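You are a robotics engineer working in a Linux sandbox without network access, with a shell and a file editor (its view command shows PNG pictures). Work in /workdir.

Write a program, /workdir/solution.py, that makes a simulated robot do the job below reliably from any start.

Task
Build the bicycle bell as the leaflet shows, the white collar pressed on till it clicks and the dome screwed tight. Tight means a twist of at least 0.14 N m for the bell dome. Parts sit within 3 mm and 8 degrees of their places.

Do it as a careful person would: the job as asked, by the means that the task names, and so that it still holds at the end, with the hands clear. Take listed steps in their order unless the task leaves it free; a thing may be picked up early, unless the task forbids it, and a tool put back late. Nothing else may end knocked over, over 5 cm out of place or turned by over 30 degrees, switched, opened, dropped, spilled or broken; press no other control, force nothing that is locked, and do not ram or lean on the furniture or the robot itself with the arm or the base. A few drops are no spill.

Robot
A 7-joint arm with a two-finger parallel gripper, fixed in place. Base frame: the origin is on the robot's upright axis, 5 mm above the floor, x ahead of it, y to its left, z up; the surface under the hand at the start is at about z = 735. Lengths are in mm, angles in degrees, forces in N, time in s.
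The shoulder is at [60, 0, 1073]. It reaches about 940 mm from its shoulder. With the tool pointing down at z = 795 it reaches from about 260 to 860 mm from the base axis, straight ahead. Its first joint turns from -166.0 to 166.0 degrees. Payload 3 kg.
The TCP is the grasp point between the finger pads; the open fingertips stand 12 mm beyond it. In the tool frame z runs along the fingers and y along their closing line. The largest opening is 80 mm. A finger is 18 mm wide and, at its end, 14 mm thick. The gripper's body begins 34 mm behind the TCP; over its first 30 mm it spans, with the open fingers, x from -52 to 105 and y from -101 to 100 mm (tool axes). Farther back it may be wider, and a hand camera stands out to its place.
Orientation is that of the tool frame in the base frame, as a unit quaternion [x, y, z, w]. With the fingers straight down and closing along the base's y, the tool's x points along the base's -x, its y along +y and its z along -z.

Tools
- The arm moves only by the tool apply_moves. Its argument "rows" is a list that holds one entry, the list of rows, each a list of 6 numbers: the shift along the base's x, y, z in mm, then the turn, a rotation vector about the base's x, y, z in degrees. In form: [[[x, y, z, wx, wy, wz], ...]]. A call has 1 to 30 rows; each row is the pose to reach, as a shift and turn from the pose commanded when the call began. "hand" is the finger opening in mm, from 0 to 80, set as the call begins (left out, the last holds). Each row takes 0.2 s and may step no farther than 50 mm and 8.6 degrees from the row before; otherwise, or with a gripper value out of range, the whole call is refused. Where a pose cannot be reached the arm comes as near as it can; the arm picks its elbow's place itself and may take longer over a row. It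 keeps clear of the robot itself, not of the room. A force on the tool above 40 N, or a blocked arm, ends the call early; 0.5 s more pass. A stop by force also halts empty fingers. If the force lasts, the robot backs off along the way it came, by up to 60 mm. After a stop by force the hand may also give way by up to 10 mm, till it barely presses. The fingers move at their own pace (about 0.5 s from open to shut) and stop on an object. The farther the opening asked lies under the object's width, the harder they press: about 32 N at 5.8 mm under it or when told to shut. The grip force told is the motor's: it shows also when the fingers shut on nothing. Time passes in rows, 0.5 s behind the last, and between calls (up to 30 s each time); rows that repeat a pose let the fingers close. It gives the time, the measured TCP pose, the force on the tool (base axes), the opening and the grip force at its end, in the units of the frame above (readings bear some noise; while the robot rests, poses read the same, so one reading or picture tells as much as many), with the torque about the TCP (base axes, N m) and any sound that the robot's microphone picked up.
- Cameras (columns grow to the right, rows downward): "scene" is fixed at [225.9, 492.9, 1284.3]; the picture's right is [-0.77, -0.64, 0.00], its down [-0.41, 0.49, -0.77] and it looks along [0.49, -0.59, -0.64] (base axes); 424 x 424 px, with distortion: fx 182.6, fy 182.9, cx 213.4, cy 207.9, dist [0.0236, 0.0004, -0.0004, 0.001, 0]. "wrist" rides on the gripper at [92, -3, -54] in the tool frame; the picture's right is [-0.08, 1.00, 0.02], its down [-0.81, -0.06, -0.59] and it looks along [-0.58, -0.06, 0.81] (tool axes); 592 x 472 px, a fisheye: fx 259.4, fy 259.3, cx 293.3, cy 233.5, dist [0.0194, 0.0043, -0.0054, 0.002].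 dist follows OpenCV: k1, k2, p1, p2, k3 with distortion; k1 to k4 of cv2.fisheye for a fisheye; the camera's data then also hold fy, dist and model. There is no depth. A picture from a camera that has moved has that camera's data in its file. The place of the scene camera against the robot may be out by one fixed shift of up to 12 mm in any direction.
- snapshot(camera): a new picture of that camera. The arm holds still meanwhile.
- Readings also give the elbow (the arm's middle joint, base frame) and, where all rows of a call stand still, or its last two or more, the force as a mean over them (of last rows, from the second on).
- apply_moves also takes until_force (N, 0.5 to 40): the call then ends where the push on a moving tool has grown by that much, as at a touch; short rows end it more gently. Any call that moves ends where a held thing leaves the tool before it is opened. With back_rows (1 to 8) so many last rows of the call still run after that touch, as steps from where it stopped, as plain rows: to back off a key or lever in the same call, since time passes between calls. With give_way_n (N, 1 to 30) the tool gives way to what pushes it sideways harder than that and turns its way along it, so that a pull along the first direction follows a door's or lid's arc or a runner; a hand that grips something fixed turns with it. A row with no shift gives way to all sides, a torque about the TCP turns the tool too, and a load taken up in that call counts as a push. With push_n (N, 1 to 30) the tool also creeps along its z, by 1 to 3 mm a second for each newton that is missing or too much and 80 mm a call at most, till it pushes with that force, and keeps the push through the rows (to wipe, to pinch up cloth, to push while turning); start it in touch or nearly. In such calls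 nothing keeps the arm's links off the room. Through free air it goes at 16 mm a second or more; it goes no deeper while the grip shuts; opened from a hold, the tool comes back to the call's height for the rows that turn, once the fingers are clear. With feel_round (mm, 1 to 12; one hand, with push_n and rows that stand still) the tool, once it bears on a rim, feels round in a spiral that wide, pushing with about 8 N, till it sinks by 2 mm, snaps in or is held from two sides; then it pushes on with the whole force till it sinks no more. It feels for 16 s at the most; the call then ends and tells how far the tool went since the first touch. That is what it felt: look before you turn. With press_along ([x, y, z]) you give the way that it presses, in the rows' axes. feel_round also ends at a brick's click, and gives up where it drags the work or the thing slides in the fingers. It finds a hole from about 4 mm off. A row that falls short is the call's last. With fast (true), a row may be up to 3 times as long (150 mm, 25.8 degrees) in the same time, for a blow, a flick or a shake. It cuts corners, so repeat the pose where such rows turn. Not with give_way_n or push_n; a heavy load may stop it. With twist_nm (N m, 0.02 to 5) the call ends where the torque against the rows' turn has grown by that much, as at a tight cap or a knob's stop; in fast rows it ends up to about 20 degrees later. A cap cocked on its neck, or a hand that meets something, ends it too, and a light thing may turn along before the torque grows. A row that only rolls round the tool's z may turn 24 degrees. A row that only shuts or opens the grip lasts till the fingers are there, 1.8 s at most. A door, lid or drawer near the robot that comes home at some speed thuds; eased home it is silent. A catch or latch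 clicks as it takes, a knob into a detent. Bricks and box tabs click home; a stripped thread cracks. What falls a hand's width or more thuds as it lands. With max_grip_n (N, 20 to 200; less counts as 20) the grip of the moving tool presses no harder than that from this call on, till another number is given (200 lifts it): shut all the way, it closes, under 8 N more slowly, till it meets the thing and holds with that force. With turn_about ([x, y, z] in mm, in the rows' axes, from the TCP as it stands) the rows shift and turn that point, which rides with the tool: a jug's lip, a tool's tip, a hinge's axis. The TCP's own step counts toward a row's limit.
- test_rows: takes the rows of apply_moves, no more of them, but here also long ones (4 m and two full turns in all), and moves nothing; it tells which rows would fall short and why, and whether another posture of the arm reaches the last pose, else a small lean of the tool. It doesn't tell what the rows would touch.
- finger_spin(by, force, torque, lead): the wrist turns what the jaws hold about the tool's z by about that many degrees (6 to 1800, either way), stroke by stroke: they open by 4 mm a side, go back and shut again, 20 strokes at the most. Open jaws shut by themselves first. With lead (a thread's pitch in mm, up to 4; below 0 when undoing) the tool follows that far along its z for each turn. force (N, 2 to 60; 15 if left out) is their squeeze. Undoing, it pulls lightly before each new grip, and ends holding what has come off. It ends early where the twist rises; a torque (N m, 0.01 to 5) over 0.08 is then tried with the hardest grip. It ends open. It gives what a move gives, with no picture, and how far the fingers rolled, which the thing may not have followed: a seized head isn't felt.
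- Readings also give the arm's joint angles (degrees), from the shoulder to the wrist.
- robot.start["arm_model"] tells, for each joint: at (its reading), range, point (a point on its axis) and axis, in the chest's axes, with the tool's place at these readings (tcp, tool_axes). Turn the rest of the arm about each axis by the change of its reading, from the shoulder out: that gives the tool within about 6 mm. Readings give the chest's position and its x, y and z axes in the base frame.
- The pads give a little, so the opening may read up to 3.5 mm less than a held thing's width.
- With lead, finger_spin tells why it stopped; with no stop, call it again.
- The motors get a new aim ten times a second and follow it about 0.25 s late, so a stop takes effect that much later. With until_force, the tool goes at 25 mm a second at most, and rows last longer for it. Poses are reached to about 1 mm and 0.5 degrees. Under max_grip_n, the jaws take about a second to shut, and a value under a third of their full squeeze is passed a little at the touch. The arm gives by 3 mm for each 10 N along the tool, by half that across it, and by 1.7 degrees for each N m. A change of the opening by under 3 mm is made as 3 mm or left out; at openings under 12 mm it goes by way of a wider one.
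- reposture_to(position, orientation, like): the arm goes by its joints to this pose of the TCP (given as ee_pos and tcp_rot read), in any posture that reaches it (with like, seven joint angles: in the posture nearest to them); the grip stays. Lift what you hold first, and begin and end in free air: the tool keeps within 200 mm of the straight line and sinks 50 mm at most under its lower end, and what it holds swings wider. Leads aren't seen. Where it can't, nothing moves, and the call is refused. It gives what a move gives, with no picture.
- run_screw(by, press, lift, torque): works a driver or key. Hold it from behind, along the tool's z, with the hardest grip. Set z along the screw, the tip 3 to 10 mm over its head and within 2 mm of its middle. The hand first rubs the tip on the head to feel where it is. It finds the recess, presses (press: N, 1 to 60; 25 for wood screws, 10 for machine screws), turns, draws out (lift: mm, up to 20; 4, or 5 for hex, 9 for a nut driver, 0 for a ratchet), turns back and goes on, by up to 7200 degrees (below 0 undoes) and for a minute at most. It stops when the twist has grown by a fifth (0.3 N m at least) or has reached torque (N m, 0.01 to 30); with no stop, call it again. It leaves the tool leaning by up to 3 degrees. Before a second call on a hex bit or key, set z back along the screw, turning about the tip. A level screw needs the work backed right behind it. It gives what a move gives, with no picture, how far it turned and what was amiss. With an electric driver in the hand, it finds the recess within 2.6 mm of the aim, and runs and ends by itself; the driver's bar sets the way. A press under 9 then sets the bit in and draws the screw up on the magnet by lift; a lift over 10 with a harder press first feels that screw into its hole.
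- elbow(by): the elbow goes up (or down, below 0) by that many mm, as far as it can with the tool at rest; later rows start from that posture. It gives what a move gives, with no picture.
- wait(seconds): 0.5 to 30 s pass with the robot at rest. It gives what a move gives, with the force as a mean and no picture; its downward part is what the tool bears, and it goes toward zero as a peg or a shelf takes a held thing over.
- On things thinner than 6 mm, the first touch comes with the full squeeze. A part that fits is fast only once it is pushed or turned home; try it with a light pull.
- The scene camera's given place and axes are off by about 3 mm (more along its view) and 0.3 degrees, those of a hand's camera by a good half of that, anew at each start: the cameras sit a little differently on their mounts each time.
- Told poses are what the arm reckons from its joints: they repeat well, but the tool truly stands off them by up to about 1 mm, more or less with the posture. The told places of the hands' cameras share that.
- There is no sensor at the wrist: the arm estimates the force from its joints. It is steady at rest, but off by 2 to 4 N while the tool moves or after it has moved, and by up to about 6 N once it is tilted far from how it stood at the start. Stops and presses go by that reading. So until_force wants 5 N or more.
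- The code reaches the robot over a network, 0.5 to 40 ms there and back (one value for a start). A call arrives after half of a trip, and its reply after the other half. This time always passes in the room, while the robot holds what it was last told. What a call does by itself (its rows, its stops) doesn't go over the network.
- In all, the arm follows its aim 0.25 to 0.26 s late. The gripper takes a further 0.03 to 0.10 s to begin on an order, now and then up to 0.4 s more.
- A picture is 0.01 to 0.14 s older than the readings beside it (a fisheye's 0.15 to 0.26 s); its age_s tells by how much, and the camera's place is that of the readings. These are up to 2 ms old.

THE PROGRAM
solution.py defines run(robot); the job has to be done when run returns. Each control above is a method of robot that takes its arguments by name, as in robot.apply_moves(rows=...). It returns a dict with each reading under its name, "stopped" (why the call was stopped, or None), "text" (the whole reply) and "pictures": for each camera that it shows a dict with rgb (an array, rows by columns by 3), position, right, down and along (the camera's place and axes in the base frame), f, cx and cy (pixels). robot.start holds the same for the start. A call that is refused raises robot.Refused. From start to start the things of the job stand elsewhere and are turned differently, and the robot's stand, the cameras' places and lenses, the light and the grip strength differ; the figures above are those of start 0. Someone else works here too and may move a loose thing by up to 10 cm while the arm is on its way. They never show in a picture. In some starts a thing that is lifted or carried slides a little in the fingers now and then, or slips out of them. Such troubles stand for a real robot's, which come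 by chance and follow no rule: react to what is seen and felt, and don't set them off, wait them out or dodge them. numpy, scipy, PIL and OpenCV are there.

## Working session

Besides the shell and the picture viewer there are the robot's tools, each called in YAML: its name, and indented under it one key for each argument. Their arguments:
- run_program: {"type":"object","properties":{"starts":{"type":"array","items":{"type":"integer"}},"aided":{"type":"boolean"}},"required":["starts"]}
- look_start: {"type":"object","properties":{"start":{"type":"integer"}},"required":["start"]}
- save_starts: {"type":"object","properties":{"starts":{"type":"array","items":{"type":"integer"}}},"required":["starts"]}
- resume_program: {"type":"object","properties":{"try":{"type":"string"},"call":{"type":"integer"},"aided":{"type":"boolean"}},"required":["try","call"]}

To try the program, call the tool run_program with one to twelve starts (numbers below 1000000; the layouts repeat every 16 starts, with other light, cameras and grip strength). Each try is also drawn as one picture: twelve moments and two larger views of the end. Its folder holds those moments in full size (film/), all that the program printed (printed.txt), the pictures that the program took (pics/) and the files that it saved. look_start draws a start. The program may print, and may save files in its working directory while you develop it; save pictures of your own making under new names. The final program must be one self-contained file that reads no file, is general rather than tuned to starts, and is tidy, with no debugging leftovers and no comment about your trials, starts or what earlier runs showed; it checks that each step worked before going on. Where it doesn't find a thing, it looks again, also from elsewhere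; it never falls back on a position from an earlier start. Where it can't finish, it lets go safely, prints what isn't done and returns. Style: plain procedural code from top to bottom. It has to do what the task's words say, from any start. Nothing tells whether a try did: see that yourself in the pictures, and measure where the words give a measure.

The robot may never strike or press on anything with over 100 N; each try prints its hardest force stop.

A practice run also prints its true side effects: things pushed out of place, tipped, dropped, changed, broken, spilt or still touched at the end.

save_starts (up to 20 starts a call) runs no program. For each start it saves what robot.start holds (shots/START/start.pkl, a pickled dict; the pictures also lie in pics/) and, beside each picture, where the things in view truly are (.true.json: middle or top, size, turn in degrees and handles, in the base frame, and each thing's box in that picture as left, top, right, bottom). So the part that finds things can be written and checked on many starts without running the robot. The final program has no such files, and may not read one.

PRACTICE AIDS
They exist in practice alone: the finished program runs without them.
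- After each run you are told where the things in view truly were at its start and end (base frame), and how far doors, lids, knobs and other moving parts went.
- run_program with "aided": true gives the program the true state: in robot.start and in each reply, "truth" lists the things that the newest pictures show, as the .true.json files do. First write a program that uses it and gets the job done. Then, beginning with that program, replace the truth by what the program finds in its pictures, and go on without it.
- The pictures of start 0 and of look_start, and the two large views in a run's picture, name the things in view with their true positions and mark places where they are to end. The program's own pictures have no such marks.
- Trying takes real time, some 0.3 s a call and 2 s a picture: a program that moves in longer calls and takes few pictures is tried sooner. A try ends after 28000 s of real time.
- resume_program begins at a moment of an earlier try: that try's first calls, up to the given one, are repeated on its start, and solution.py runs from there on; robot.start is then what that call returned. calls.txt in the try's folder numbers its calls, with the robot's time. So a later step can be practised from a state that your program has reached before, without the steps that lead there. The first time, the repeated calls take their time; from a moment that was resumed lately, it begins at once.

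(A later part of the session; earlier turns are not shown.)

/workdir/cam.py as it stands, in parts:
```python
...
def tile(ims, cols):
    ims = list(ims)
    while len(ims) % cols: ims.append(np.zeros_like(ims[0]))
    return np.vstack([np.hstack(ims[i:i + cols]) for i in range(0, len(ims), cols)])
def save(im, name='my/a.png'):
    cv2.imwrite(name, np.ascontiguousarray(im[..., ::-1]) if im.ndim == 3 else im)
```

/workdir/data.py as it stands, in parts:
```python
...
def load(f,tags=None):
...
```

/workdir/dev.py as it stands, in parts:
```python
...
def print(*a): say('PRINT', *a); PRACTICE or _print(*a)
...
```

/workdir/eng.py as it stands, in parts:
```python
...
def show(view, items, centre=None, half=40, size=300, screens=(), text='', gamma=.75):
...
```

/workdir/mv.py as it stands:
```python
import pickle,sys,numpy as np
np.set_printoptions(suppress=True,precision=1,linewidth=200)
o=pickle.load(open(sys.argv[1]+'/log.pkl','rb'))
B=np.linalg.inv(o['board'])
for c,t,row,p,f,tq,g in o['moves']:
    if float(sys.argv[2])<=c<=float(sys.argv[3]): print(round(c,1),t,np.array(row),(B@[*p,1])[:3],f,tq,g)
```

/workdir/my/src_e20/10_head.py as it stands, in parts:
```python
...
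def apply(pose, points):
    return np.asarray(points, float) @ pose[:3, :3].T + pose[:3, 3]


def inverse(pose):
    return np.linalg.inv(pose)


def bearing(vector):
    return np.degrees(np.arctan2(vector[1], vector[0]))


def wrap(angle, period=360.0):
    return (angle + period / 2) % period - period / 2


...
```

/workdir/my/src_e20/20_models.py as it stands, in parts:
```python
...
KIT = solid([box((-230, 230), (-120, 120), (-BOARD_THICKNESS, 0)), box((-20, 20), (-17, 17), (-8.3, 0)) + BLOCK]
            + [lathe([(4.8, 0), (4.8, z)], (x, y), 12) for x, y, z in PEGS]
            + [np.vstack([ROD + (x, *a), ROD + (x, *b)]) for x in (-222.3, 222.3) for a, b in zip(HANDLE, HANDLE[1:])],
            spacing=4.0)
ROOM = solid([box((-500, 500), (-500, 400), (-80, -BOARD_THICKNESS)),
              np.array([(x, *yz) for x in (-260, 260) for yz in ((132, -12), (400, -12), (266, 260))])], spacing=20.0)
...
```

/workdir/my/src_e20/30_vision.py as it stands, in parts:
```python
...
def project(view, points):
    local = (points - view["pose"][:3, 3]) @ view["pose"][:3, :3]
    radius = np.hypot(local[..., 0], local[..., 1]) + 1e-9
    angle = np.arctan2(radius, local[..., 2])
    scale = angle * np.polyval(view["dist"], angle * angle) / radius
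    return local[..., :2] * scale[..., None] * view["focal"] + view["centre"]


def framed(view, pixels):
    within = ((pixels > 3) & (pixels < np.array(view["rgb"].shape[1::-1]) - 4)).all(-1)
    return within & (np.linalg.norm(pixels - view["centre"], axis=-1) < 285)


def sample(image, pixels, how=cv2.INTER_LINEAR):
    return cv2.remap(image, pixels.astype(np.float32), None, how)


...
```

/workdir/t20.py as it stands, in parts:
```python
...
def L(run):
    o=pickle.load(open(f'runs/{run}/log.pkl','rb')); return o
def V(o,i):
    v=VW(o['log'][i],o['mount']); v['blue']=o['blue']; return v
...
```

```bash
cd /workdir && for s in 67 79; do echo == $s; sed -n '/TESTDROP place collar/,$p' runs/037_start$s/log.txt | head -14 | cut -c1-200; done; echo == 81; sed -n '/TESTDROP place collar/,/TESTDROP place dome/p' runs/037_start81/log.txt | cut -c1-190; cat t20.py epi.py
```

```text
== 67
1201.8 TESTDROP place collar [40.6, 26.6, 117.0]
1204.8 PRINT collar: it left the fingers
1208.2  stand 0.56 [0.3, 10.2, 0.0, -1.6, 0.0]
1214.9  stand 0.60 [0.2, 10.3, 0.0, -0.1, 0.0]
1214.9 seat collar 0.12 [inf inf] #100 [([142.6, 131.6, -7.7], 172, 90)]
1219.6  sightings collar [[171, -51, 6], [141, 124, -6], [-8, -16, 68]]
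1239.9 inspect collar 0.06 [164.4, -56.5, 10.1, 83.4, 0.0] #104 [([142.6, 131.6, -7.7], 172, 90)]
1260.6 inspect collar 0.00 [143.8, 126.0, 0.0, 83.4, 0.0] #106 [([142.6, 131.6, -7.7], 172, 90)]
1277.8 inspect collar 0.00 [-2.8, -11.6, 62.4, 83.4, 0.0] #109 [([142.6, 131.6, -7.7], 172, 90)]
1306.1 inspect collar 0.00 [101.9, 47.0, 10.1, 83.4, 0.0] #112 [([142.6, 131.6, -7.7], 172, 90)]
1328.4 inspect collar 0.00 [-9.9, -8.7, 62.4, 83.4, 0.0] #115 [([142.6, 131.6, -7.7], 172, 90)]
1350.2 inspect collar -0.05 [-17.1, 18.1, 68.4, -78.6, 90.0] #118 [([142.6, 131.6, -7.7], 172, 90)]
1371.7 inspect collar 0.00 [13.6, -11.0, 68.4, -137.8, 90.0] #121 [([142.6, 131.6, -7.7], 172, 90)]
1393.0 inspect collar 0.00 [14.2, 24.7, 68.4, 141.0, 90.0] #124 [([142.6, 131.6, -7.7], 172, 90)]
== 79
2330.2 TESTDROP place collar [45.9, 28.4, 116.5]
2333.2 PRINT collar: it left the fingers
2336.6  stand 0.54 [-0.2, 10.5, 0.0, -2.8, 0.0]
2343.5  stand 0.58 [-0.3, 10.5, 0.0, -0.5, 0.0]
2343.5 seat collar 0.08 [inf inf] #201 [([30.3, 127.2, -6.1], 169, 90)]
2348.2  sightings collar [[17, 16, 62], [104, 59, 6], [38, 133, -6]]
2363.3 inspect collar 0.00 [18.9, 18.9, 68.4, 123.1, 90.0] #205 [([30.3, 127.2, -6.1], 169, 90)]
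2397.5 inspect collar 0.00 [101.0, 49.6, 10.1, 84.1, 0.0] #208 [([30.3, 127.2, -6.1], 169, 90)]
2421.7 inspect collar 0.49 [29.4, 124.3, -6.1, 166.3, 83.6] #211 [([30.3, 127.2, -6.1], 169, 90)]
2421.7  plan_pick None None 
2421.7 PRINT collar: it lies where the hand can't get at it
2436.8  stand 0.57 [-0.1, 10.8, 0.0, -1.9, 0.0]
2443.6  stand 0.59 [-0.0, 10.6, 0.0, 0.7, 0.0]
2443.6 seat collar 0.00 [inf inf] #213 [([30.3, 127.2, -6.1], 169, 90)]
== 81
1009.5 TESTDROP place collar [75.8, 39.5, 118.0]
1014.1 PRINT collar: it left the fingers
1019.5  stand 0.54 [0.1, 9.6, 0.0, -0.1, 0.0]
1026.1  stand 0.59 [0.3, 9.4, 0.0, -1.1, 0.0]
1026.1 seat collar 0.11 [inf inf] #93 [([84.8, 48.8, 2.7], -158, 180)]
1030.8  sightings collar [[85, 50, 0], [-20, 12, 68], [105, 58, 6]]
1055.7 inspect collar 0.84 [85.4, 48.9, -0.2, 50.0, 0.6] #97 [([84.8, 48.8, 2.7], -158, 180)]
1055.7  plan_pick [85.4, 48.9, 16.4] head -170 lean -7 ((0, 5.5, 1, 12, 1), 21) 
1073.5  pregrasp 0.91 [0. 0. 0.]
1098.8  grip 10.8 [-1.6, 0.0, 16.3, -39.9, 173.5]
1105.3  stand 0.44 [-0.2, 9.5, 0.0, 1.4, 0.0]
1105.3  hold 0.58 0.58 [-1.6, 0.0, 16.3, -39.9, 173.5] ('[0.1, 9.4, 88.8] head 179 lean -7', 0.0)
1132.9  stand 0.52 [0.1, 9.5, 0.0, 0.7, 0.0]
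1139.5  stand 0.56 [0.3, 9.3, 0.0, 0.4, 0.0]
1139.5 seat collar 0.75 [-0.51  0.  ] #101 [([0.2, 9.9, 74.7], -167, 180)]
1144.2  stand 0.52 [0.3, 9.7, 0.0, 0.5, 0.0]
1188.6  stand 0.57 [0.5, 10.0, 0.0, -0.3, 0.0]
1195.3  stand 0.56 [0.4, 9.9, 0.0, 0.8, 0.0]
1195.3 seat collar 0.75 [-0.69  0.  ] #104 [([0.2, 9.9, 74.7], -167, 180)]
1195.3  plan_pick [0.5, 9.9, 85.2] head -179 lean 29 ((0, 3.5, 1, 12, 2.9), 21) 
1205.6  pregrasp 0.47 [-0.5  0.5  0. ]
1212.8  grip 11.0 [3.4, 0.0, 6.1, 0.1, 28.7]
1213.9 PRINT collar: it didn't click
1213.9  plan_set_down [90.0, -97.0, 14.6] head 0 lean -45 [83.3, -97.0, 12.6, 179.6, 106.3]
1240.0 PRINT collar: the arm fell short
1241.5 PRINT collar: the arm fell short
1244.0 PRINT collar: the arm fell short
1250.7  stand 0.52 [0.5, 9.8, 0.0, 0.1, 0.0]
1257.4  stand 0.55 [0.5, 10.2, 0.0, 2.4, 0.0]
1257.4 seat collar 0.12 [inf inf] #107 [([81.6, -96.0, 4.7], 90, 90)]
1278.7 inspect collar 0.68 [85.3, -96.3, 6.0, -90.8, 90.0] #110 [([81.6, -96.0, 4.7], 90, 90)]
1278.7  plan_pick [81.6, -97.6, 17.8] head -1 lean 29 ((0, 3.5, 1, 12, 2.9), 21) 
1295.8  pregrasp 0.54 [ 0. -1.  0.]
1318.1  lower left 0.8 [0.9, 1.8, 3.8] pick collar
1320.4  grip 10.8 [2.7, -0.0, 12.7, -94.9, 119.1]
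1321.5 PRINT collar: it has to be put down and taken another way
1321.5  plan_set_down [90.0, -97.0, 14.6] head 0 lean -45 [79.1, -97.0, 7.5, -80.3, 15.9]
1343.2 PRINT collar: the arm fell short
1344.5 PRINT collar: the arm fell short
1347.1 PRINT collar: the arm fell short
1354.0  stand 0.53 [0.7, 9.9, 0.0, 0.1, 0.0]
1360.8  stand 0.57 [0.6, 9.9, 0.0, 1.1, 0.0]
1360.8 seat collar 0.11 [inf inf] #113 [([89.4, -96.2, 2.7], 178, 0)]
1382.1 inspect collar 0.00 [88.2, -97.8, 6.0, 27.7, 90.0] #116 [([89.4, -96.2, 2.7], 178, 0)]
1394.4  sightings collar [[89, -95, 0], [105, 59, 6], [-110, 58, 6]]
1415.2 inspect collar 0.89 [89.5, -96.1, 0.0, 48.8, 0.0] #120 [([89.4, -96.2, 2.7], 178, 0)]
1415.2  plan_pick [89.5, -96.1, 12.6] head 169 lean 0 ((0, 3.5, 1, 12, 2.9), 21) 
1431.3  pregrasp 0.89 [ 0.5 -0.5  0. ]
1444.9  grip 10.8 [-0.0, 0.0, 12.5, -59.9, 179.8]
1451.1  stand 0.44 [0.4, 10.1, 0.0, -0.3, 0.0]
1451.1  hold 0.34 0.34 [-0.0, 0.0, 12.5, -59.9, 179.8] ('[0.6, 9.8, 84.9] head -179 lean -0', 0.0)
1471.9  lower left 1.1 [-0.1, -2.2, 4.2] place collar
1477.7  stand 0.53 [0.5, 10.0, 0.0, 0.5, 0.0]
1484.3  stand 0.53 [0.5, 9.9, 0.0, 0.2, 0.0]
1484.3 seat collar 0.75 [0.52 0.  ] #124 [([0.2, 9.9, 75.7], -171, 0)]
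1489.0  stand 0.52 [0.6, 10.0, 0.0, 0.2, 0.0]
1515.7 HEARD snap press collar [-5.0, -1.0, 20.3]
1522.0  stand 0.52 [0.7, 10.2, 0.0, -0.1, 0.0]
1528.6  stand 0.59 [0.6, 10.0, 0.0, -0.1, 0.0]
1528.6 seat right ring 0.68 [-0.81 -0.23] #127 [([16.5, 10.3, 72.7], 86, 180), ([-15.4, 10.3, 72.7], -36, 0)]
1536.0  stand 0.53 [0.7, 9.9, 0.0, -0.2, 0.0]
1542.6  stand 0.52 [0.7, 9.9, 0.0, -0.1, 0.0]
1542.6 seat lever 0.41 [-0.86  0.76] #129 [([-17.5, -1.2, 66.7], 0, 0)]
1572.0 inspect dome 0.72 [179.2, -1.8, 0.0, 48.8, 0.0] #132 [([178.8, -1.7, 9.7], -151, 0)]
1572.0  plan_pick [179.2, -1.8, 13.3] head 29 lean 7 ((0, 5, 1, 58, 3.8), 67) 
1584.7  pregrasp 0.73 [ 0.  -0.5  0. ]
1591.9  grip 56.9 [1.8, 0.0, 13.3, 160.0, 173.0]
1593.0 TESTDROP place dome [179.3, -2.0, 76.6]
from data import *
import sys
def L(run):
    o=pickle.load(open(f'runs/{run}/log.pkl','rb')); return o
def V(o,i):
    v=VW(o['log'][i],o['mount']); v['blue']=o['blue']; return v
if __name__=='__main__':
  ims=[]
  for run in ['022_start6','022_start2','022_start3','022_start7']:
    o=L(run)
    for i,l in enumerate(o['log']):
        if l['tag']=='place lever':
            v=V(o,i); p=v['tool']@l['hold']
            ims.append(show(v,[(LEVER,p)]+[(PAD,q) for q in v['pads']],half=60,size=400,text=run+' #%d'%(i+1),screens=[(PAD,q) for q in v['pads']],gamma=.55))
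  save(tile(ims,3))
from t20 import *
import re
def episodes(pattern, lo=0, hi=2, names=None):
    for d in sorted(glob.glob('runs/'+pattern)):
        try: o=L(d[5:]); lines=open(d+'/log.txt').read().split('\n')
        except Exception: continue
        last=0
        for s in lines:
            m=re.search(r'inspect (.*?) (-?\d\.\d\d) \[(.*?)\] #(\d+)',s)
            if not m: continue
            name,sc,end=m[1],float(m[2]),int(m[4]); xyz=eval(m[3])[:3]
            idx=[i for i in range(max(last,end-3),end) if o['log'][i]['tag']=='inspect '+name]; last=end
            if not idx or not lo<sc<hi or 'poses' not in o['log'][idx[0]] or (names and name not in names): continue
            l=o['log'][idx[-1]]
            job=SimpleNamespace(parts=list_parts(),mount=o['mount'],board=o['board'],stand=l['stand'],clutter=o['clutter'],blue=o['blue'],hold=None)
            for p,q,dn in zip(job.parts,l['poses'],l['done']): p.pose=q; p.done=dn
            part=[p for p in job.parts if p.name==name][0]
            key='ring' if 'ring' in name else name
            T=[t for i in idx for t in o['log'][i]['truth'] or [] if key in t['name']]
            yield '%s#%d'%(d[5:],end),job,part,[V(o,i) for i in idx],apply(o['board'],xyz),sc,T
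def terr(part,pose,T):
    c=apply(pose,part.model['corners']); c=(c.min(0)+c.max(0))/2
    if not T: return 99,-1
    t=min(T,key=lambda t:np.linalg.norm(c-t['centre'])); return np.linalg.norm(c-t['centre']),t['tilt']
```

```bash
cd /workdir; python3 - <<'E'
import json,glob
for f in glob.glob('shots/0/*/*.true.json')+glob.glob('shots/0/*.true.json'):
    for t in json.load(open(f)):
        if isinstance(t,dict) and ('leaflet' in t['name'] or 'board' in t['name']): print(t)
E
```

```text
(no output)
```

```bash
cd /workdir && export OMP_NUM_THREADS=1 && cat > t60.py <<'E'
from t20 import *
ims=[]
for run,idx in (('037_start67',(100,104,105)),('037_start79',(208,209,210))):
    o=L(run)
    for i in idx:
        v=V(o,i); T=[t for t in v['truth'] if 'collar' in t['name']]; print([t for t in v['truth'] if 'leaflet' in t['name']][:1], T)
        if T: c=T[0]['centre']
        ims.append(show(v,[(ROOM,o['board']),(KIT,o['board'])],centre=c,half=70,size=420,text=run+' %d'%i))
save(tile(ims,3))
E
python3 t60.py
```

```text
[{'name': 'bell leaflet', 'centre': [873.0, 423.0, 874.0], 'size': [420.0, 193.0, 265.0], 'yaw': -82.0, 'tilt': 0, 'foot_top_z': [741.0, 1007.0]}] [{'name': 'retaining collar', 'centre': [782.0, 269.0, 747.0], 'size': [12.0, 12.0, 7.0], 'yaw': 89.0, 'tilt': 90, 'foot_top_z': [741.0, 754.0]}]
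[{'name': 'bell leaflet', 'centre': [873.0, 423.0, 874.0], 'size': [420.0, 193.0, 265.0], 'yaw': -82.0, 'tilt': 0, 'foot_top_z': [741.0, 1007.0]}] [{'name': 'retaining collar', 'centre': [782.0, 269.0, 747.0], 'size': [12.0, 12.0, 7.0], 'yaw': 89.0, 'tilt': 90, 'foot_top_z': [741.0, 754.0]}]
[{'name': 'bell leaflet', 'centre': [873.0, 423.0, 874.0], 'size': [420.0, 193.0, 265.0], 'yaw': -82.0, 'tilt': 0, 'foot_top_z': [741.0, 1007.0]}] [{'name': 'retaining collar', 'centre': [782.0, 269.0, 747.0], 'size': [12.0, 12.0, 7.0], 'yaw': 89.0, 'tilt': 90, 'foot_top_z': [741.0, 754.0]}]
[{'name': 'bell leaflet', 'centre': [916.0, 297.0, 870.0], 'size': [420.0, 193.0, 265.0], 'yaw': -84.0, 'tilt': 0, 'foot_top_z': [737.0, 1002.0]}] [{'name': 'retaining collar', 'centre': [813.0, 250.0, 743.0], 'size': [12.0, 12.0, 7.0], 'yaw': 85.0, 'tilt': 90, 'foot_top_z': [736.0, 749.0]}]
[{'name': 'bell leaflet', 'centre': [916.0, 297.0, 870.0], 'size': [420.0, 193.0, 265.0], 'yaw': -84.0, 'tilt': 0, 'foot_top_z': [737.0, 1002.0]}] [{'name': 'retaining collar', 'centre': [813.0, 250.0, 743.0], 'size': [12.0, 12.0, 7.0], 'yaw': 85.0, 'tilt': 90, 'foot_top_z': [736.0, 749.0]}]
[{'name': 'bell leaflet', 'centre': [916.0, 297.0, 870.0], 'size': [420.0, 193.0, 265.0], 'yaw': -84.0, 'tilt': 0, 'foot_top_z': [737.0, 1002.0]}] [{'name': 'retaining collar', 'centre': [813.0, 250.0, 743.0], 'size': [12.0, 12.0, 7.0], 'yaw': 85.0, 'tilt': 90, 'foot_top_z': [736.0, 749.0]}]
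```

View /workdir/my/a.png

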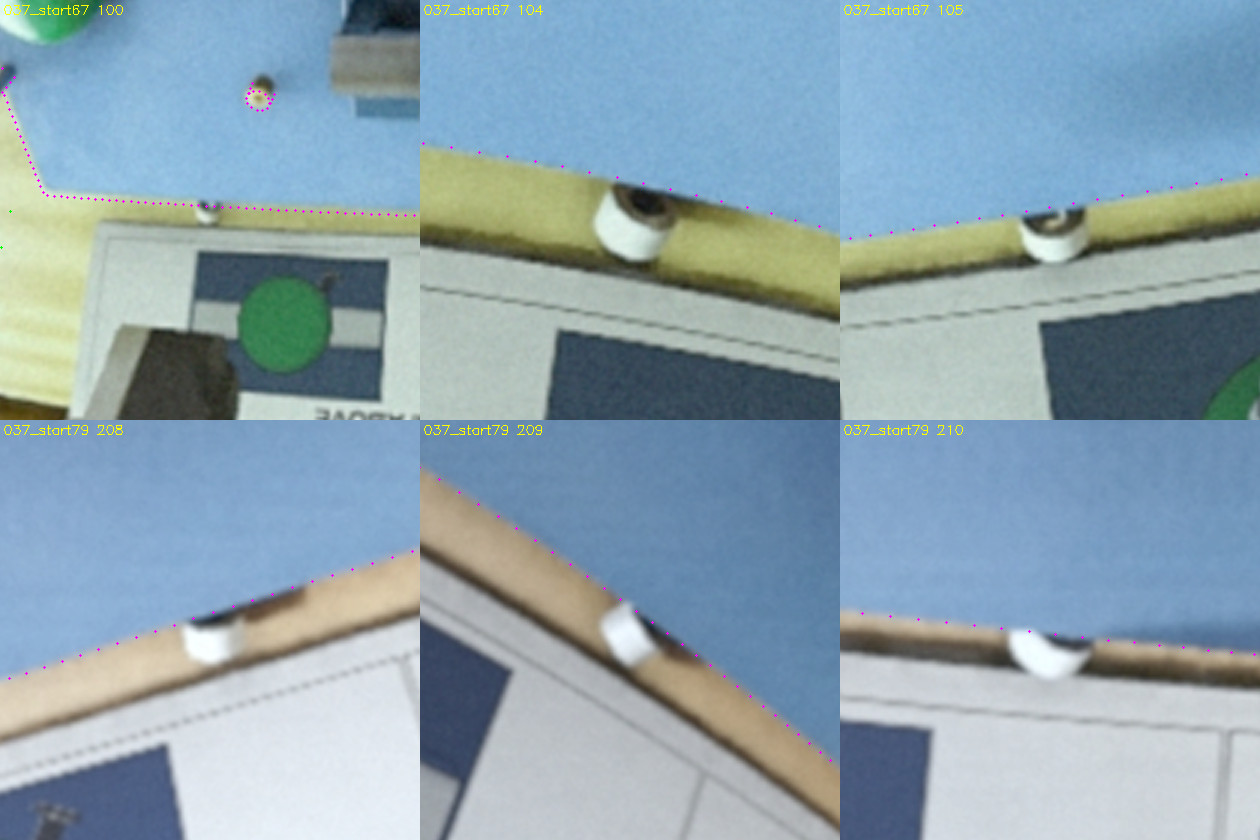

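View /workdir/runs/037_start79/film.png

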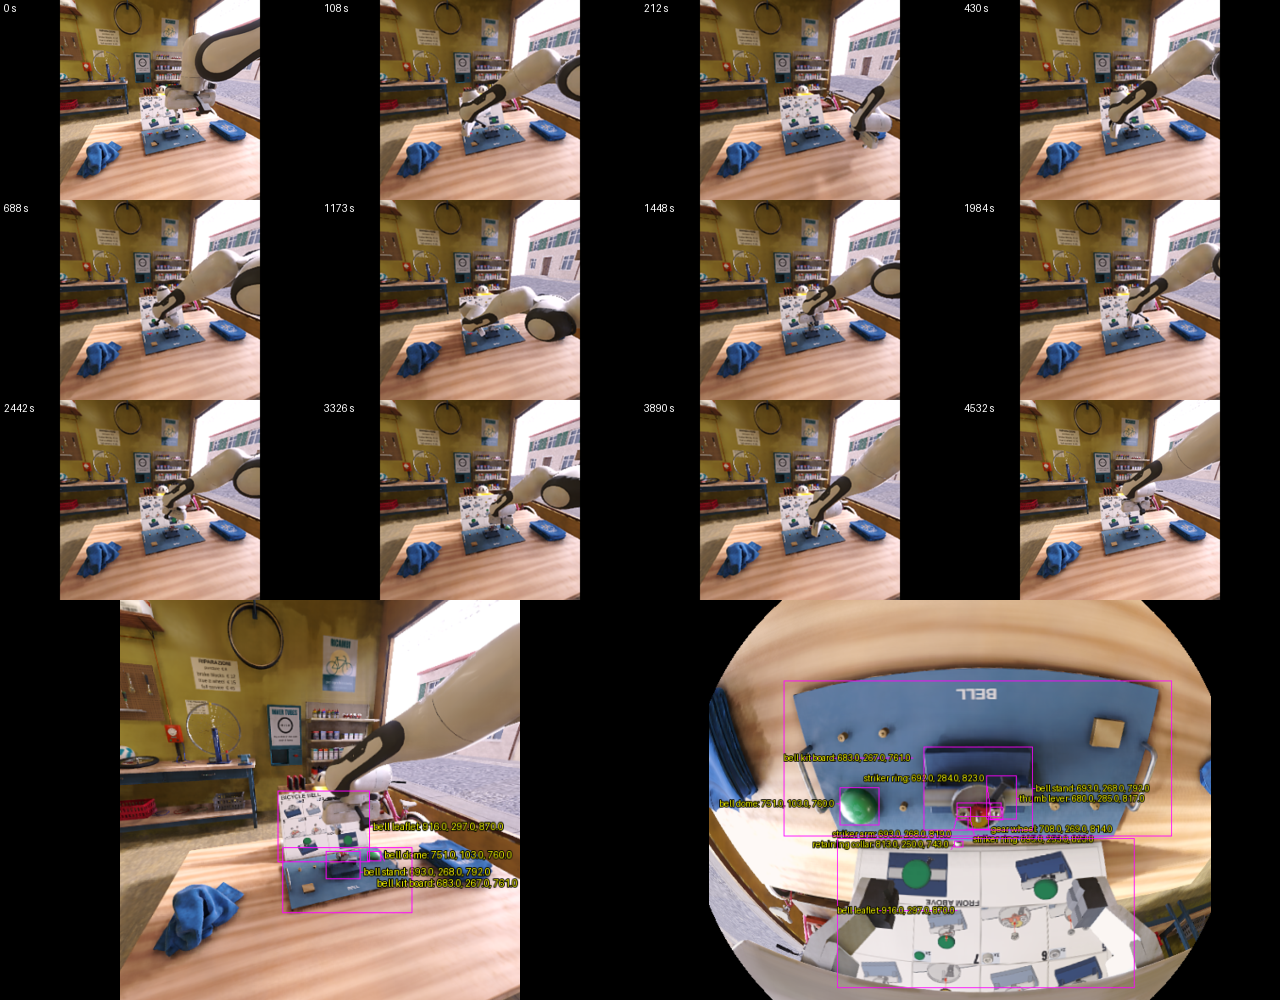

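```bash
cd /workdir && export OMP_NUM_THREADS=1 && cat > t61.py <<'E'
from t20 import *
for d in sorted(glob.glob('runs/03[57]_start*')):
    o=L(d[5:]); T=[{t['name']:t for t in l['truth']} for l in o['log']]
    lf=[t['bell leaflet'] for t in T if 'bell leaflet' in t]; bd=[t['bell kit board'] for t in T if 'bell kit board' in t]
    f=lambda t:(apply(inverse(o['board']),t['centre']).round(1),round(wrap(t['yaw']-bearing(o['board'][:,0])),1))
    print(d,f(lf[0]),f(lf[-1]),f(bd[0]),f(bd[-1]),lf[0]['size'])
E
python3 t61.py
```

```text
runs/035_start37 (array([  3.2, 235.1, 120.7]), np.float64(0.2)) (array([  3.2, 235.1, 120.7]), np.float64(0.2)) (array([ 2.6,  0.3, 11.7]), np.float64(0.2)) (array([ 2.6,  0.3, 11.7]), np.float64(0.2)) [420.0, 193.0, 265.0]
runs/035_start48 (array([ -1.1, 234.6, 120.9]), np.float64(0.0)) (array([ -1.1, 234.6, 120.9]), np.float64(0.0)) (array([-0.3,  0.6, 11.9]), np.float64(0.0)) (array([-0.3,  0.6, 11.9]), np.float64(0.0)) [420.0, 193.0, 265.0]
runs/035_start55 (array([ -1.7, 234.6, 120.5]), np.float64(0.4)) (array([ -1.7, 234.6, 120.5]), np.float64(0.4)) (array([-1.5,  0.5, 12.5]), np.float64(0.4)) (array([-1.5,  0.5, 12.5]), np.float64(0.4)) [420.0, 193.0, 265.0]
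runs/035_start56 (array([ 47.7, 240.6, 120.9]), np.float64(-1.2)) (array([ 47.7, 240.6, 120.9]), np.float64(-1.2)) (array([-0.5,  0.2, 11.9]), np.float64(-0.2)) (array([ 0.2,  0.9, 11.9]), np.float64(-0.2)) [420.0, 193.0, 265.0]
runs/035_start57 (array([-16.3, 236.6, 120.3]), np.float64(0.2)) (array([-16.3, 236.6, 120.3]), np.float64(0.2)) (array([-0.7, -1.5, 11.3]), np.float64(0.2)) (array([-0.7, -1.5, 11.3]), np.float64(0.2)) [420.0, 193.0, 265.0]
runs/035_start58 (array([  1. , 234.7, 120.2]), np.float64(-0.5)) (array([  1. , 234.7, 120.2]), np.float64(-0.5)) (array([ 0.6,  0.1, 11.2]), np.float64(-0.5)) (array([ 0.4,  1. , 11.2]), np.float64(-0.5)) [420.0, 193.0, 265.0]
runs/035_start60 (array([  0.5, 235.5, 120.8]), np.float64(-0.2)) (array([  0.5, 235.5, 120.8]), np.float64(-0.2)) (array([-0.3,  0.6, 11.8]), np.float64(-0.2)) (array([ 1.1,  0.9, 11.8]), np.float64(-0.2)) [420.0, 193.0, 265.0]
runs/035_start61 (array([  8. , 238.3, 121.1]), np.float64(1.0)) (array([  8. , 238.3, 121.1]), np.float64(1.0)) (array([-0.8, -0.1, 12.1]), np.float64(-0.0)) (array([ 0.2, -0.1, 12.1]), np.float64(-0.0)) [420.0, 193.0, 265.0]
runs/035_start62 (array([  1.2, 233.7, 119.5]), np.float64(-0.4)) (array([  1.2, 233.7, 119.5]), np.float64(-0.4)) (array([-0. , -1. , 10.5]), np.float64(-0.4)) (array([-0. , -1. , 10.5]), np.float64(-0.4)) [420.0, 193.0, 265.0]
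runs/035_start63 (array([ -8.6, 235.7, 122.1]), np.float64(0.6)) (array([ -8.6, 235.7, 122.1]), np.float64(0.6)) (array([-0.6,  0.9, 13.1]), np.float64(0.6)) (array([-0.6,  1.9, 13.1]), np.float64(0.6)) [420.0, 193.0, 265.0]
runs/035_start64 (array([ -0.9, 234.7, 121.1]), np.float64(-0.0)) (array([ -0.9, 234.7, 121.1]), np.float64(-0.0)) (array([-0.4,  0.7, 12.1]), np.float64(-0.0)) (array([-0.4,  0.7, 12.1]), np.float64(-0.0)) [420.0, 193.0, 265.0]
runs/035_start65 (array([-12.9, 239.6, 120.6]), np.float64(1.1)) (array([-12.9, 239.6, 120.6]), np.float64(1.1)) (array([-0.7,  0.2, 12.6]), np.float64(0.1)) (array([-0.1,  0.9, 12.6]), np.float64(0.1)) [420.0, 193.0, 265.0]
runs/037_start67 (array([  0.1, 239.7, 119.3]), np.float64(1.4)) (array([  0.1, 239.7, 119.3]), np.float64(1.4)) (array([ 0.6,  0.1, 10.3]), np.float64(0.4)) (array([ 0.6,  0.1, 10.3]), np.float64(0.4)) [420.0, 193.0, 265.0]
runs/037_start68 (array([-47.6, 240. , 121.4]), np.float64(-0.4)) (array([-47.6, 240. , 121.4]), np.float64(-0.4)) (array([ 0.2,  0.9, 12.4]), np.float64(-0.4)) (array([ 0.2,  0.9, 12.4]), np.float64(-0.4)) [420.0, 193.0, 265.0]
runs/037_start78 (array([  0.4, 234.6, 120.9]), np.float64(-0.2)) (array([  0.4, 234.6, 120.9]), np.float64(-0.2)) (array([ 1. , -0.3, 11.9]), np.float64(-0.2)) (array([ 1. , -0.3, 11.9]), np.float64(-0.2)) [420.0, 193.0, 265.0]
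runs/037_start79 (array([ -5.8, 234.5, 120.9]), np.float64(0.1)) (array([ -5.8, 234.5, 120.9]), np.float64(0.1)) (array([-0.1, -0.3, 11.9]), np.float64(0.1)) (array([-0.1, -0.3, 11.9]), np.float64(0.1)) [420.0, 193.0, 265.0]
runs/037_start80 (array([  1.1, 235.1, 120.7]), np.float64(-0.2)) (array([  1.1, 235.1, 120.7]), np.float64(-0.2)) (array([ 0.2,  0.9, 11.7]), np.float64(-0.2)) (array([ 0.2,  0.9, 11.7]), np.float64(-0.2)) [420.0, 193.0, 265.0]
runs/037_start81 (array([-10.6, 238.8, 119.7]), np.float64(0.8)) (array([-10.6, 238.8, 119.7]), np.float64(0.8)) (array([ 0.2, -0.7, 10.7]), np.float64(-0.2)) (array([ 0.8,  0. , 10.7]), np.float64(-0.2)) [420.0, 193.0, 265.0]
```

```bash
cd /workdir && export OMP_NUM_THREADS=1 && cat > t62.py <<'E'
from t20 import *
o=L('037_start79')
idx=[i for i,l in enumerate(o['log']) if l['tag'] in('survey','calibrate')][1:]+[208,209,210]
VS=[V(o,i) for i in idx]
def rect(v,y0,sl,S=np.arange(5,120,1.),X=np.arange(-100,100,1.)):
    XX,SS=np.meshgrid(X,S[::-1]); P=np.dstack([XX,y0+SS*np.cos(np.radians(sl)),-12+SS*np.sin(np.radians(sl))])
    px=project(v,apply(o['board'],P)); g=sample(v['rgb'],px); return g,framed(v,px)
res=[]
for y0 in np.arange(130,146,1.):
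  for sl in np.arange(52,68,1.):
    R=[]
    for v in VS:
        g,m=rect(v,y0,sl); g=np.log(g.mean(2)+8); h=cv2.GaussianBlur(g,(0,0),.8)-cv2.GaussianBlur(g,(0,0),4); R.append(np.tanh(h/.05)*m)
    R=np.array(R); res.append((((R.sum(0))**2-(R**2).sum(0)).mean(),y0,sl))
res.sort(reverse=True); print(np.array(res[:8]))
save(tile([np.clip(rect(v,*res[0][1:],S=np.arange(-20,130,.5),X=np.arange(-100,100,.5))[0],0,255).astype(np.uint8) for v in VS],3))
E
python3 t62.py
```

```text
[[ 18.08 134.    59.  ]
 [ 17.81 134.    60.  ]
 [ 17.79 133.    59.  ]
 [ 17.73 135.    60.  ]
 [ 17.71 133.    58.  ]
 [ 17.47 134.    58.  ]
 [ 17.32 135.    59.  ]
 [ 17.22 135.    61.  ]]
```

```bash
cd /workdir && export OMP_NUM_THREADS=1 && python3 mv.py runs/037_start81 1225 1250 | cut -c1-200; grep -n -E " 12(3[5-9]|4[0-9])\." runs/037_start81/calls.txt | cut -c1-250 | head; sed -n '/TESTDROP place right ring/,$p' runs/037_start78/log.txt | head -34 | cut -c1-200
```

```text
1225.2 set_down collar [  0.7   0.2 -95.   -0.1   0.   -0.4] [ 90.1 -96.6  22.6] [-2.4, 2.2, -0.1] [-0.16, -0.15, -0.19] 11.0
1226.2 set_down collar [0. 0. 0. 0. 0. 0.] [ 90.  -96.7  22.6] [-2.6, 2.7, -0.7] [-0.18, -0.12, -0.19] 11.0
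1227.2 set_down collar [-0.  -0.  -1.1  0.   0.   0. ] [ 90.  -96.7  21.7] [0.0, 3.9, -1.6] [-0.23, 0.07, -0.02] 11.0
1228.1 set_down collar [-0.  -0.  -1.1  0.   0.   0. ] [ 90.3 -96.6  20.2] [0.2, 2.7, -1.9] [-0.09, 0.12, -0.06] 11.0
1229.0 set_down collar [-0.  -0.  -1.1  0.   0.   0. ] [ 89.9 -96.8  19.2] [-1.2, 3.1, -0.1] [-0.22, -0.06, -0.08] 11.0
1229.9 set_down collar [-0.  -0.  -1.1  0.   0.   0. ] [ 89.9 -96.4  18.3] [-1.8, 1.9, -1.1] [-0.09, 0.01, -0.18] 11.0
1230.8 set_down collar [-0.  -0.  -1.1  0.   0.   0. ] [ 89.9 -96.4  17.3] [-2.2, 2.0, -0.3] [-0.14, -0.12, -0.15] 11.0
1231.7 set_down collar [-0.  -0.  -1.1  0.   0.   0. ] [ 89.9 -96.3  16.3] [-1.2, 2.8, 0.4] [-0.26, -0.11, -0.03] 11.0
1232.6 set_down collar [-0.  -0.  -1.1  0.   0.   0. ] [ 90.  -96.5  15. ] [-1.1, 0.7, -0.2] [-0.12, -0.06, -0.12] 11.0
1233.9 set_down collar [0. 0. 0. 0. 0. 0.] [ 90.  -96.5  15. ] [-1.1, 0.6, -0.1] [-0.1, -0.07, -0.1] 21.1
1235.4 set_down collar [ 7.  -8.  10.6  0.   0.   0. ] [100.7 -96.3  25.6] [-1.8, 1.7, -1.5] [0.03, -0.17, -0.16] 21.1
1237.1 seat_error collar [ 0.   0.  92.4  0.   0.   0. ] [100.2 -96.5 117.6] [-1.3, 2.3, 0.5] [-0.12, -0.32, -0.21] 21.1
1238.7 seat_error collar [ 0.   0.   0.   0.   0.  24.5] [100.8 -98.5 117.3] [-1.0, 2.2, -0.7] [-0.1, -0.12, -0.07] 60.0
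1240.0 seat_error collar [ 12.9 166.7   9.3  31.2 -45.4 117.6] [ 95.4 -95.6 118.3] [-1.3, 2.0, -0.6] [-0.05, -0.09, -0.04] 60.0
1241.5 seat_error collar [ 14.3 160.8   8.3  30.  -43.5 113.6] [ 86.3 -89.7 118.6] [-1.3, 0.0, 0.2] [0.27, -0.12, -0.21] 60.0
1242.3 seat_error collar [0.  0.  2.8 0.  0.  0. ] [ 85.9 -89.8 121.4] [-0.4, 0.3, 0.7] [0.26, 0.01, -0.16] 60.0
1244.0 seat_error collar [ 16.2 149.8   5.2  27.8 -40.5 105.9] [ 74.1 -79.6 122.1] [0.1, -1.2, 0.1] [0.44, 0.01, -0.13] 60.0
1244.7 seat_error collar [0.  0.  2.3 0.  0.  0. ] [ 74.3 -79.9 124.4] [2.5, 0.1, 1.7] [0.28, 0.07, -0.02] 60.0
1249.2 seat_error collar [ 16.4 134.5   2.2  24.7 -35.8  94.4] [-16.8  22.  126.5] [-0.3, 1.1, 0.0] [-0.15, -0.02, -0.14] 60.0
779:779 1235.4 s apply_moves
780:780 1237.1 s apply_moves
781:781 1238.7 s apply_moves
782:782 1240.0 s apply_moves
783:783 1241.5 s apply_moves
784:784 1242.3 s apply_moves
785:785 1244.0 s apply_moves
786:786 1244.7 s apply_moves
787:787 1249.2 s apply_moves
 525.9 TESTDROP place right ring [27.4, 1.8, 115.9]
 529.1 PRINT right ring: it left the fingers
 532.5  stand 0.57 [0.0, 10.0, 0.0, -0.9, 0.0]
 539.4  stand 0.56 [0.1, 9.8, 0.0, 0.2, 0.0]
 539.4 seat right ring 0.11 [inf inf] #47 [([-15.9, 9.9, 73.9], 0, 0)]
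 547.1  stand 0.58 [0.1, 9.8, 0.0, -0.6, 0.0]
 553.8  stand 0.56 [0.2, 10.0, 0.0, 0.4, 0.0]
 553.8 seat striker arm 0.50 [-0.8  -0.09] #49 [([0.3, 9.8, 69.9], 179, 0)]
 560.4  sightings right ring [[-25, 6, 69], [16, 17, 69], [16, -1, 69]]
 575.9 inspect right ring 0.12 [-37.2, 5.6, 62.4, -97.9, 65.5] #53 [([-15.9, 9.9, 73.9], 0, 0)]
 597.3 inspect right ring 0.00 [20.4, 21.7, 68.9, 124.7, 90.0] #56 [([-15.9, 9.9, 73.9], 0, 0)]
 619.2 inspect right ring 0.06 [18.9, -1.0, 68.9, 67.5, 90.0] #59 [([-15.9, 9.9, 73.9], 0, 0)]
 647.5 inspect right ring 0.09 [107.8, -58.5, 10.1, 82.8, 0.0] #62 
 669.7 inspect right ring 0.07 [-7.2, -9.5, 62.4, 82.8, 0.0] #65 [([-15.9, 9.9, 73.9], 0, 0)]
 689.5 inspect right ring -0.14 [-15.5, 20.7, 68.9, 2.0, 90.0] #68 [([-15.9, 9.9, 73.9], 0, 0)]
 712.4 inspect right ring 0.03 [11.0, 27.3, 68.9, 140.7, 90.0] #71 [([-15.9, 9.9, 73.9], 0, 0)]
 724.5  sightings right ring [[-111, 50, 6], [-171, 50, 6], [-12, -88, 6]]
 750.0 inspect right ring 0.17 [-107.9, 49.5, 9.1, 82.8, 0.0] #75 
 787.5 inspect right ring 0.09 [-164.4, 54.8, 6.5, -37.9, 90.0] #78 
 819.8 inspect right ring 0.37 [-15.3, -92.4, 0.0, 82.8, 0.0] #81 
 832.5  sightings right ring [[-15, -93, 0], [158, -62, 6], [-140, 69, 6]]
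 855.2 inspect right ring 0.35 [-15.1, -92.8, 0.0, 82.8, 0.0] #85 
 884.2 inspect right ring 0.05 [164.4, -56.7, 10.1, 82.8, 0.0] #88 
 917.2 inspect right ring 0.01 [-148.1, 66.7, 6.5, 87.3, 90.0] #91 
 930.1  sightings right ring [[-161, -74, 15], [-177, 54, 0], [-15, -92, 0]]
 952.4 inspect right ring -0.02 [-161.4, -76.2, 14.8, -16.6, 90.0] #95 
 984.0 inspect right ring 0.11 [-169.2, 51.5, 9.1, 82.8, 0.0] #98 
 997.0  sightings right ring [[13, 27, 62], [-18, -92, 0], [-104, 48, 12]]
1014.8 inspect right ring 0.00 [16.6, 25.6, 66.4, -172.3, 75.1] #102 [([-15.9, 9.9, 73.9], 0, 0)]
1047.7 inspect right ring 0.27 [-105.6, 49.6, 9.1, 82.8, 0.0] #105 
1061.2  sightings right ring [[168, -50, 6], [-13, 115, 0], [-16, -94, 0]]
1081.6 inspect right ring 0.07 [162.2, -56.6, 10.1, 82.8, 0.0] #109 
1117.3 inspect right ring -0.05 [-11.5, 123.1, 6.5, 1.9, 90.0] #112 [([-15.9, 9.9, 73.9], 0, 0)]
1117.3  plan_pick [-15.3, -92.4, 12.8] head -137 lean 0 ((0, 2, 1, 13, 4), 22) 
```

```bash
cd /workdir && head -48 runs/037_start79/log.txt | cut -c1-200
```

```text
  37.7  sightings lever [[-66, 9, 4], [-144, -42, 8], [-143, -74, 9]]
  37.7  sightings dome [[170, 49, 0]]
  77.3 inspect lever 0.10 [-65.6, 13.7, 0.0, -68.2, 0.0] #10 [([-142.0, -49.9, 13.9], 50, 0)]
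  99.4  sightings lever [[-68, 9, 0], [-158, -75, 13], [388, -15, -12]]
 132.3 inspect lever 0.13 [-138.5, -54.2, 8.3, 100.4, 0.0] #14 [([-142.0, -49.9, 13.9], 50, 0)]
 175.6 inspect lever 0.02 [368.7, -0.7, -3.1, -132.3, 90.0] #17 [([-142.0, -49.9, 13.9], 50, 0)]
 191.7  sightings lever [[301, -206, -8], [-144, -41, 8], [-143, -41, 8]]
 227.0 inspect lever 0.01 [296.1, -202.5, -7.5, -179.8, 90.0] #21 [([-142.0, -49.9, 13.9], 50, 0)]
 268.6 inspect lever 0.39 [-143.3, -42.0, 8.3, 109.1, 0.0] #24 [([-142.0, -49.9, 13.9], 50, 0)]
 268.6  plan_pick [-142.0, -45.8, 22.4] head 109 lean 7 ((-4, 4.2, 1, 9, 2.2), 18) 
 292.2  pregrasp 0.42 [-0.5 -0.5  0. ]
 301.4  grip 8.4 [-2.2, -0.1, 14.3, -179.7, 172.9]
 308.2  stand 0.51 [0.0, 10.3, 0.0, -0.2, 0.0]
 308.2  hold 0.28 0.52 [0.3, -0.1, 22.7, 178.1, 154.9] ('[-14.9, 0.8, 76.3] head 61 lean 7', 4.0)
 329.8  stand 0.54 [-0.1, 10.3, 0.0, 1.1, 0.0]
 336.4  stand 0.59 [0.1, 10.3, 0.0, -0.1, 0.0]
 336.4 seat lever 0.03 [inf inf] #28 [([-45.8, -14.7, 42.9], -49, 90)]
 336.4 PRINT lever: the lever doesn't sit in its place
 344.0  stand 0.57 [-0.0, 10.5, 0.0, -0.1, 0.0]
 350.6  stand 0.55 [0.1, 10.4, 0.0, -0.1, 0.0]
 350.6 seat lever 0.08 [inf inf] #30 [([-45.8, -14.7, 42.9], -49, 90)]
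 370.8 inspect lever 0.02 [-7.4, -18.4, 71.3, -4.4, 90.0] #33 [([-45.8, -14.7, 42.9], -49, 90)]
 387.3  sightings lever [[-34, 16, 20], [-58, 13, 28], [-161, -75, 4]]
 387.3 inspect lever 0.00 [-41.1, 16.2, 21.8, 84.1, 0.0] #34 [([-45.8, -14.7, 42.9], -49, 90)]
 387.3 inspect lever 0.00 [-56.7, 6.2, 27.7, 84.1, 0.0] #34 [([-45.8, -14.7, 42.9], -49, 90)]
 412.4 inspect lever 0.11 [-149.6, -76.5, 8.9, -3.1, 90.0] #37 [([-45.8, -14.7, 42.9], -49, 90)]
 438.4  sightings lever [[-32, -17, 24], [294, -202, -8], [-31, 0, 28]]
 473.3 inspect lever 0.40 [-40.8, -11.6, 51.2, -78.3, 90.3] #41 [([-45.8, -14.7, 42.9], -49, 90)]
 473.3  plan_pick [-49.5, -19.6, 58.8] head -138 lean -45 ((-4, 4.2, 1, 9, 2.2), 13) 
 495.8  pregrasp 0.23 [ 0.  -0.5  0. ]
 533.4 PRINT lever: the fingers shut to 0.0 mm
 540.3  stand 0.59 [-0.0, 10.5, 0.0, 0.0, 0.0]
 546.9  stand 0.59 [-0.0, 10.4, 0.0, -0.2, 0.0]
 546.9 seat lever 0.01 [inf inf] #44 [([-36.0, -7.7, 43.9], -47, 74)]
 571.1 inspect lever 0.24 [-29.5, -4.9, 49.9, 34.8, 71.9] #47 [([-36.0, -7.7, 43.9], -47, 74)]
 586.0  sightings lever [[-35, 16, 20], [-129, -48, 17], [-38, 12, 28]]
 586.0 inspect lever 0.00 [-41.5, 16.1, 21.8, 84.1, 0.0] #48 [([-36.0, -7.7, 43.9], -47, 74)]
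 612.1 inspect lever 0.11 [-132.5, -44.5, 8.9, 85.0, 90.0] #51 [([-36.0, -7.7, 43.9], -47, 74)]
 612.1 inspect lever 0.00 [-41.3, 6.0, 27.7, 84.1, 0.0] #51 [([-36.0, -7.7, 43.9], -47, 74)]
 637.8  sightings lever [[-23, -7, 26], [-23, -7, 26], [296, -201, -8]]
 665.2 inspect lever 0.44 [-29.0, -4.1, 49.7, 34.6, 75.2] #55 [([-36.0, -7.7, 43.9], -47, 74)]
 665.2  plan_pick None None 
 665.2  plan_drag [-32.4, -6.1, 81.0] head 108 lean 0 [ 17.9  -67.67   0.  ]
 694.3  pregrasp 0.42 [1. 0. 0.]
 718.2 PRINT lever: it had to be slid into the open
 724.5  stand 0.56 [-0.3, 10.3, 0.0, 0.1, 0.0]
 731.0  stand 0.58 [0.0, 10.6, 0.0, -0.1, 0.0]
 731.0 seat lever 0.01 [inf inf] #58 [([-48.3, -57.7, 6.9], -62, 90)]
```

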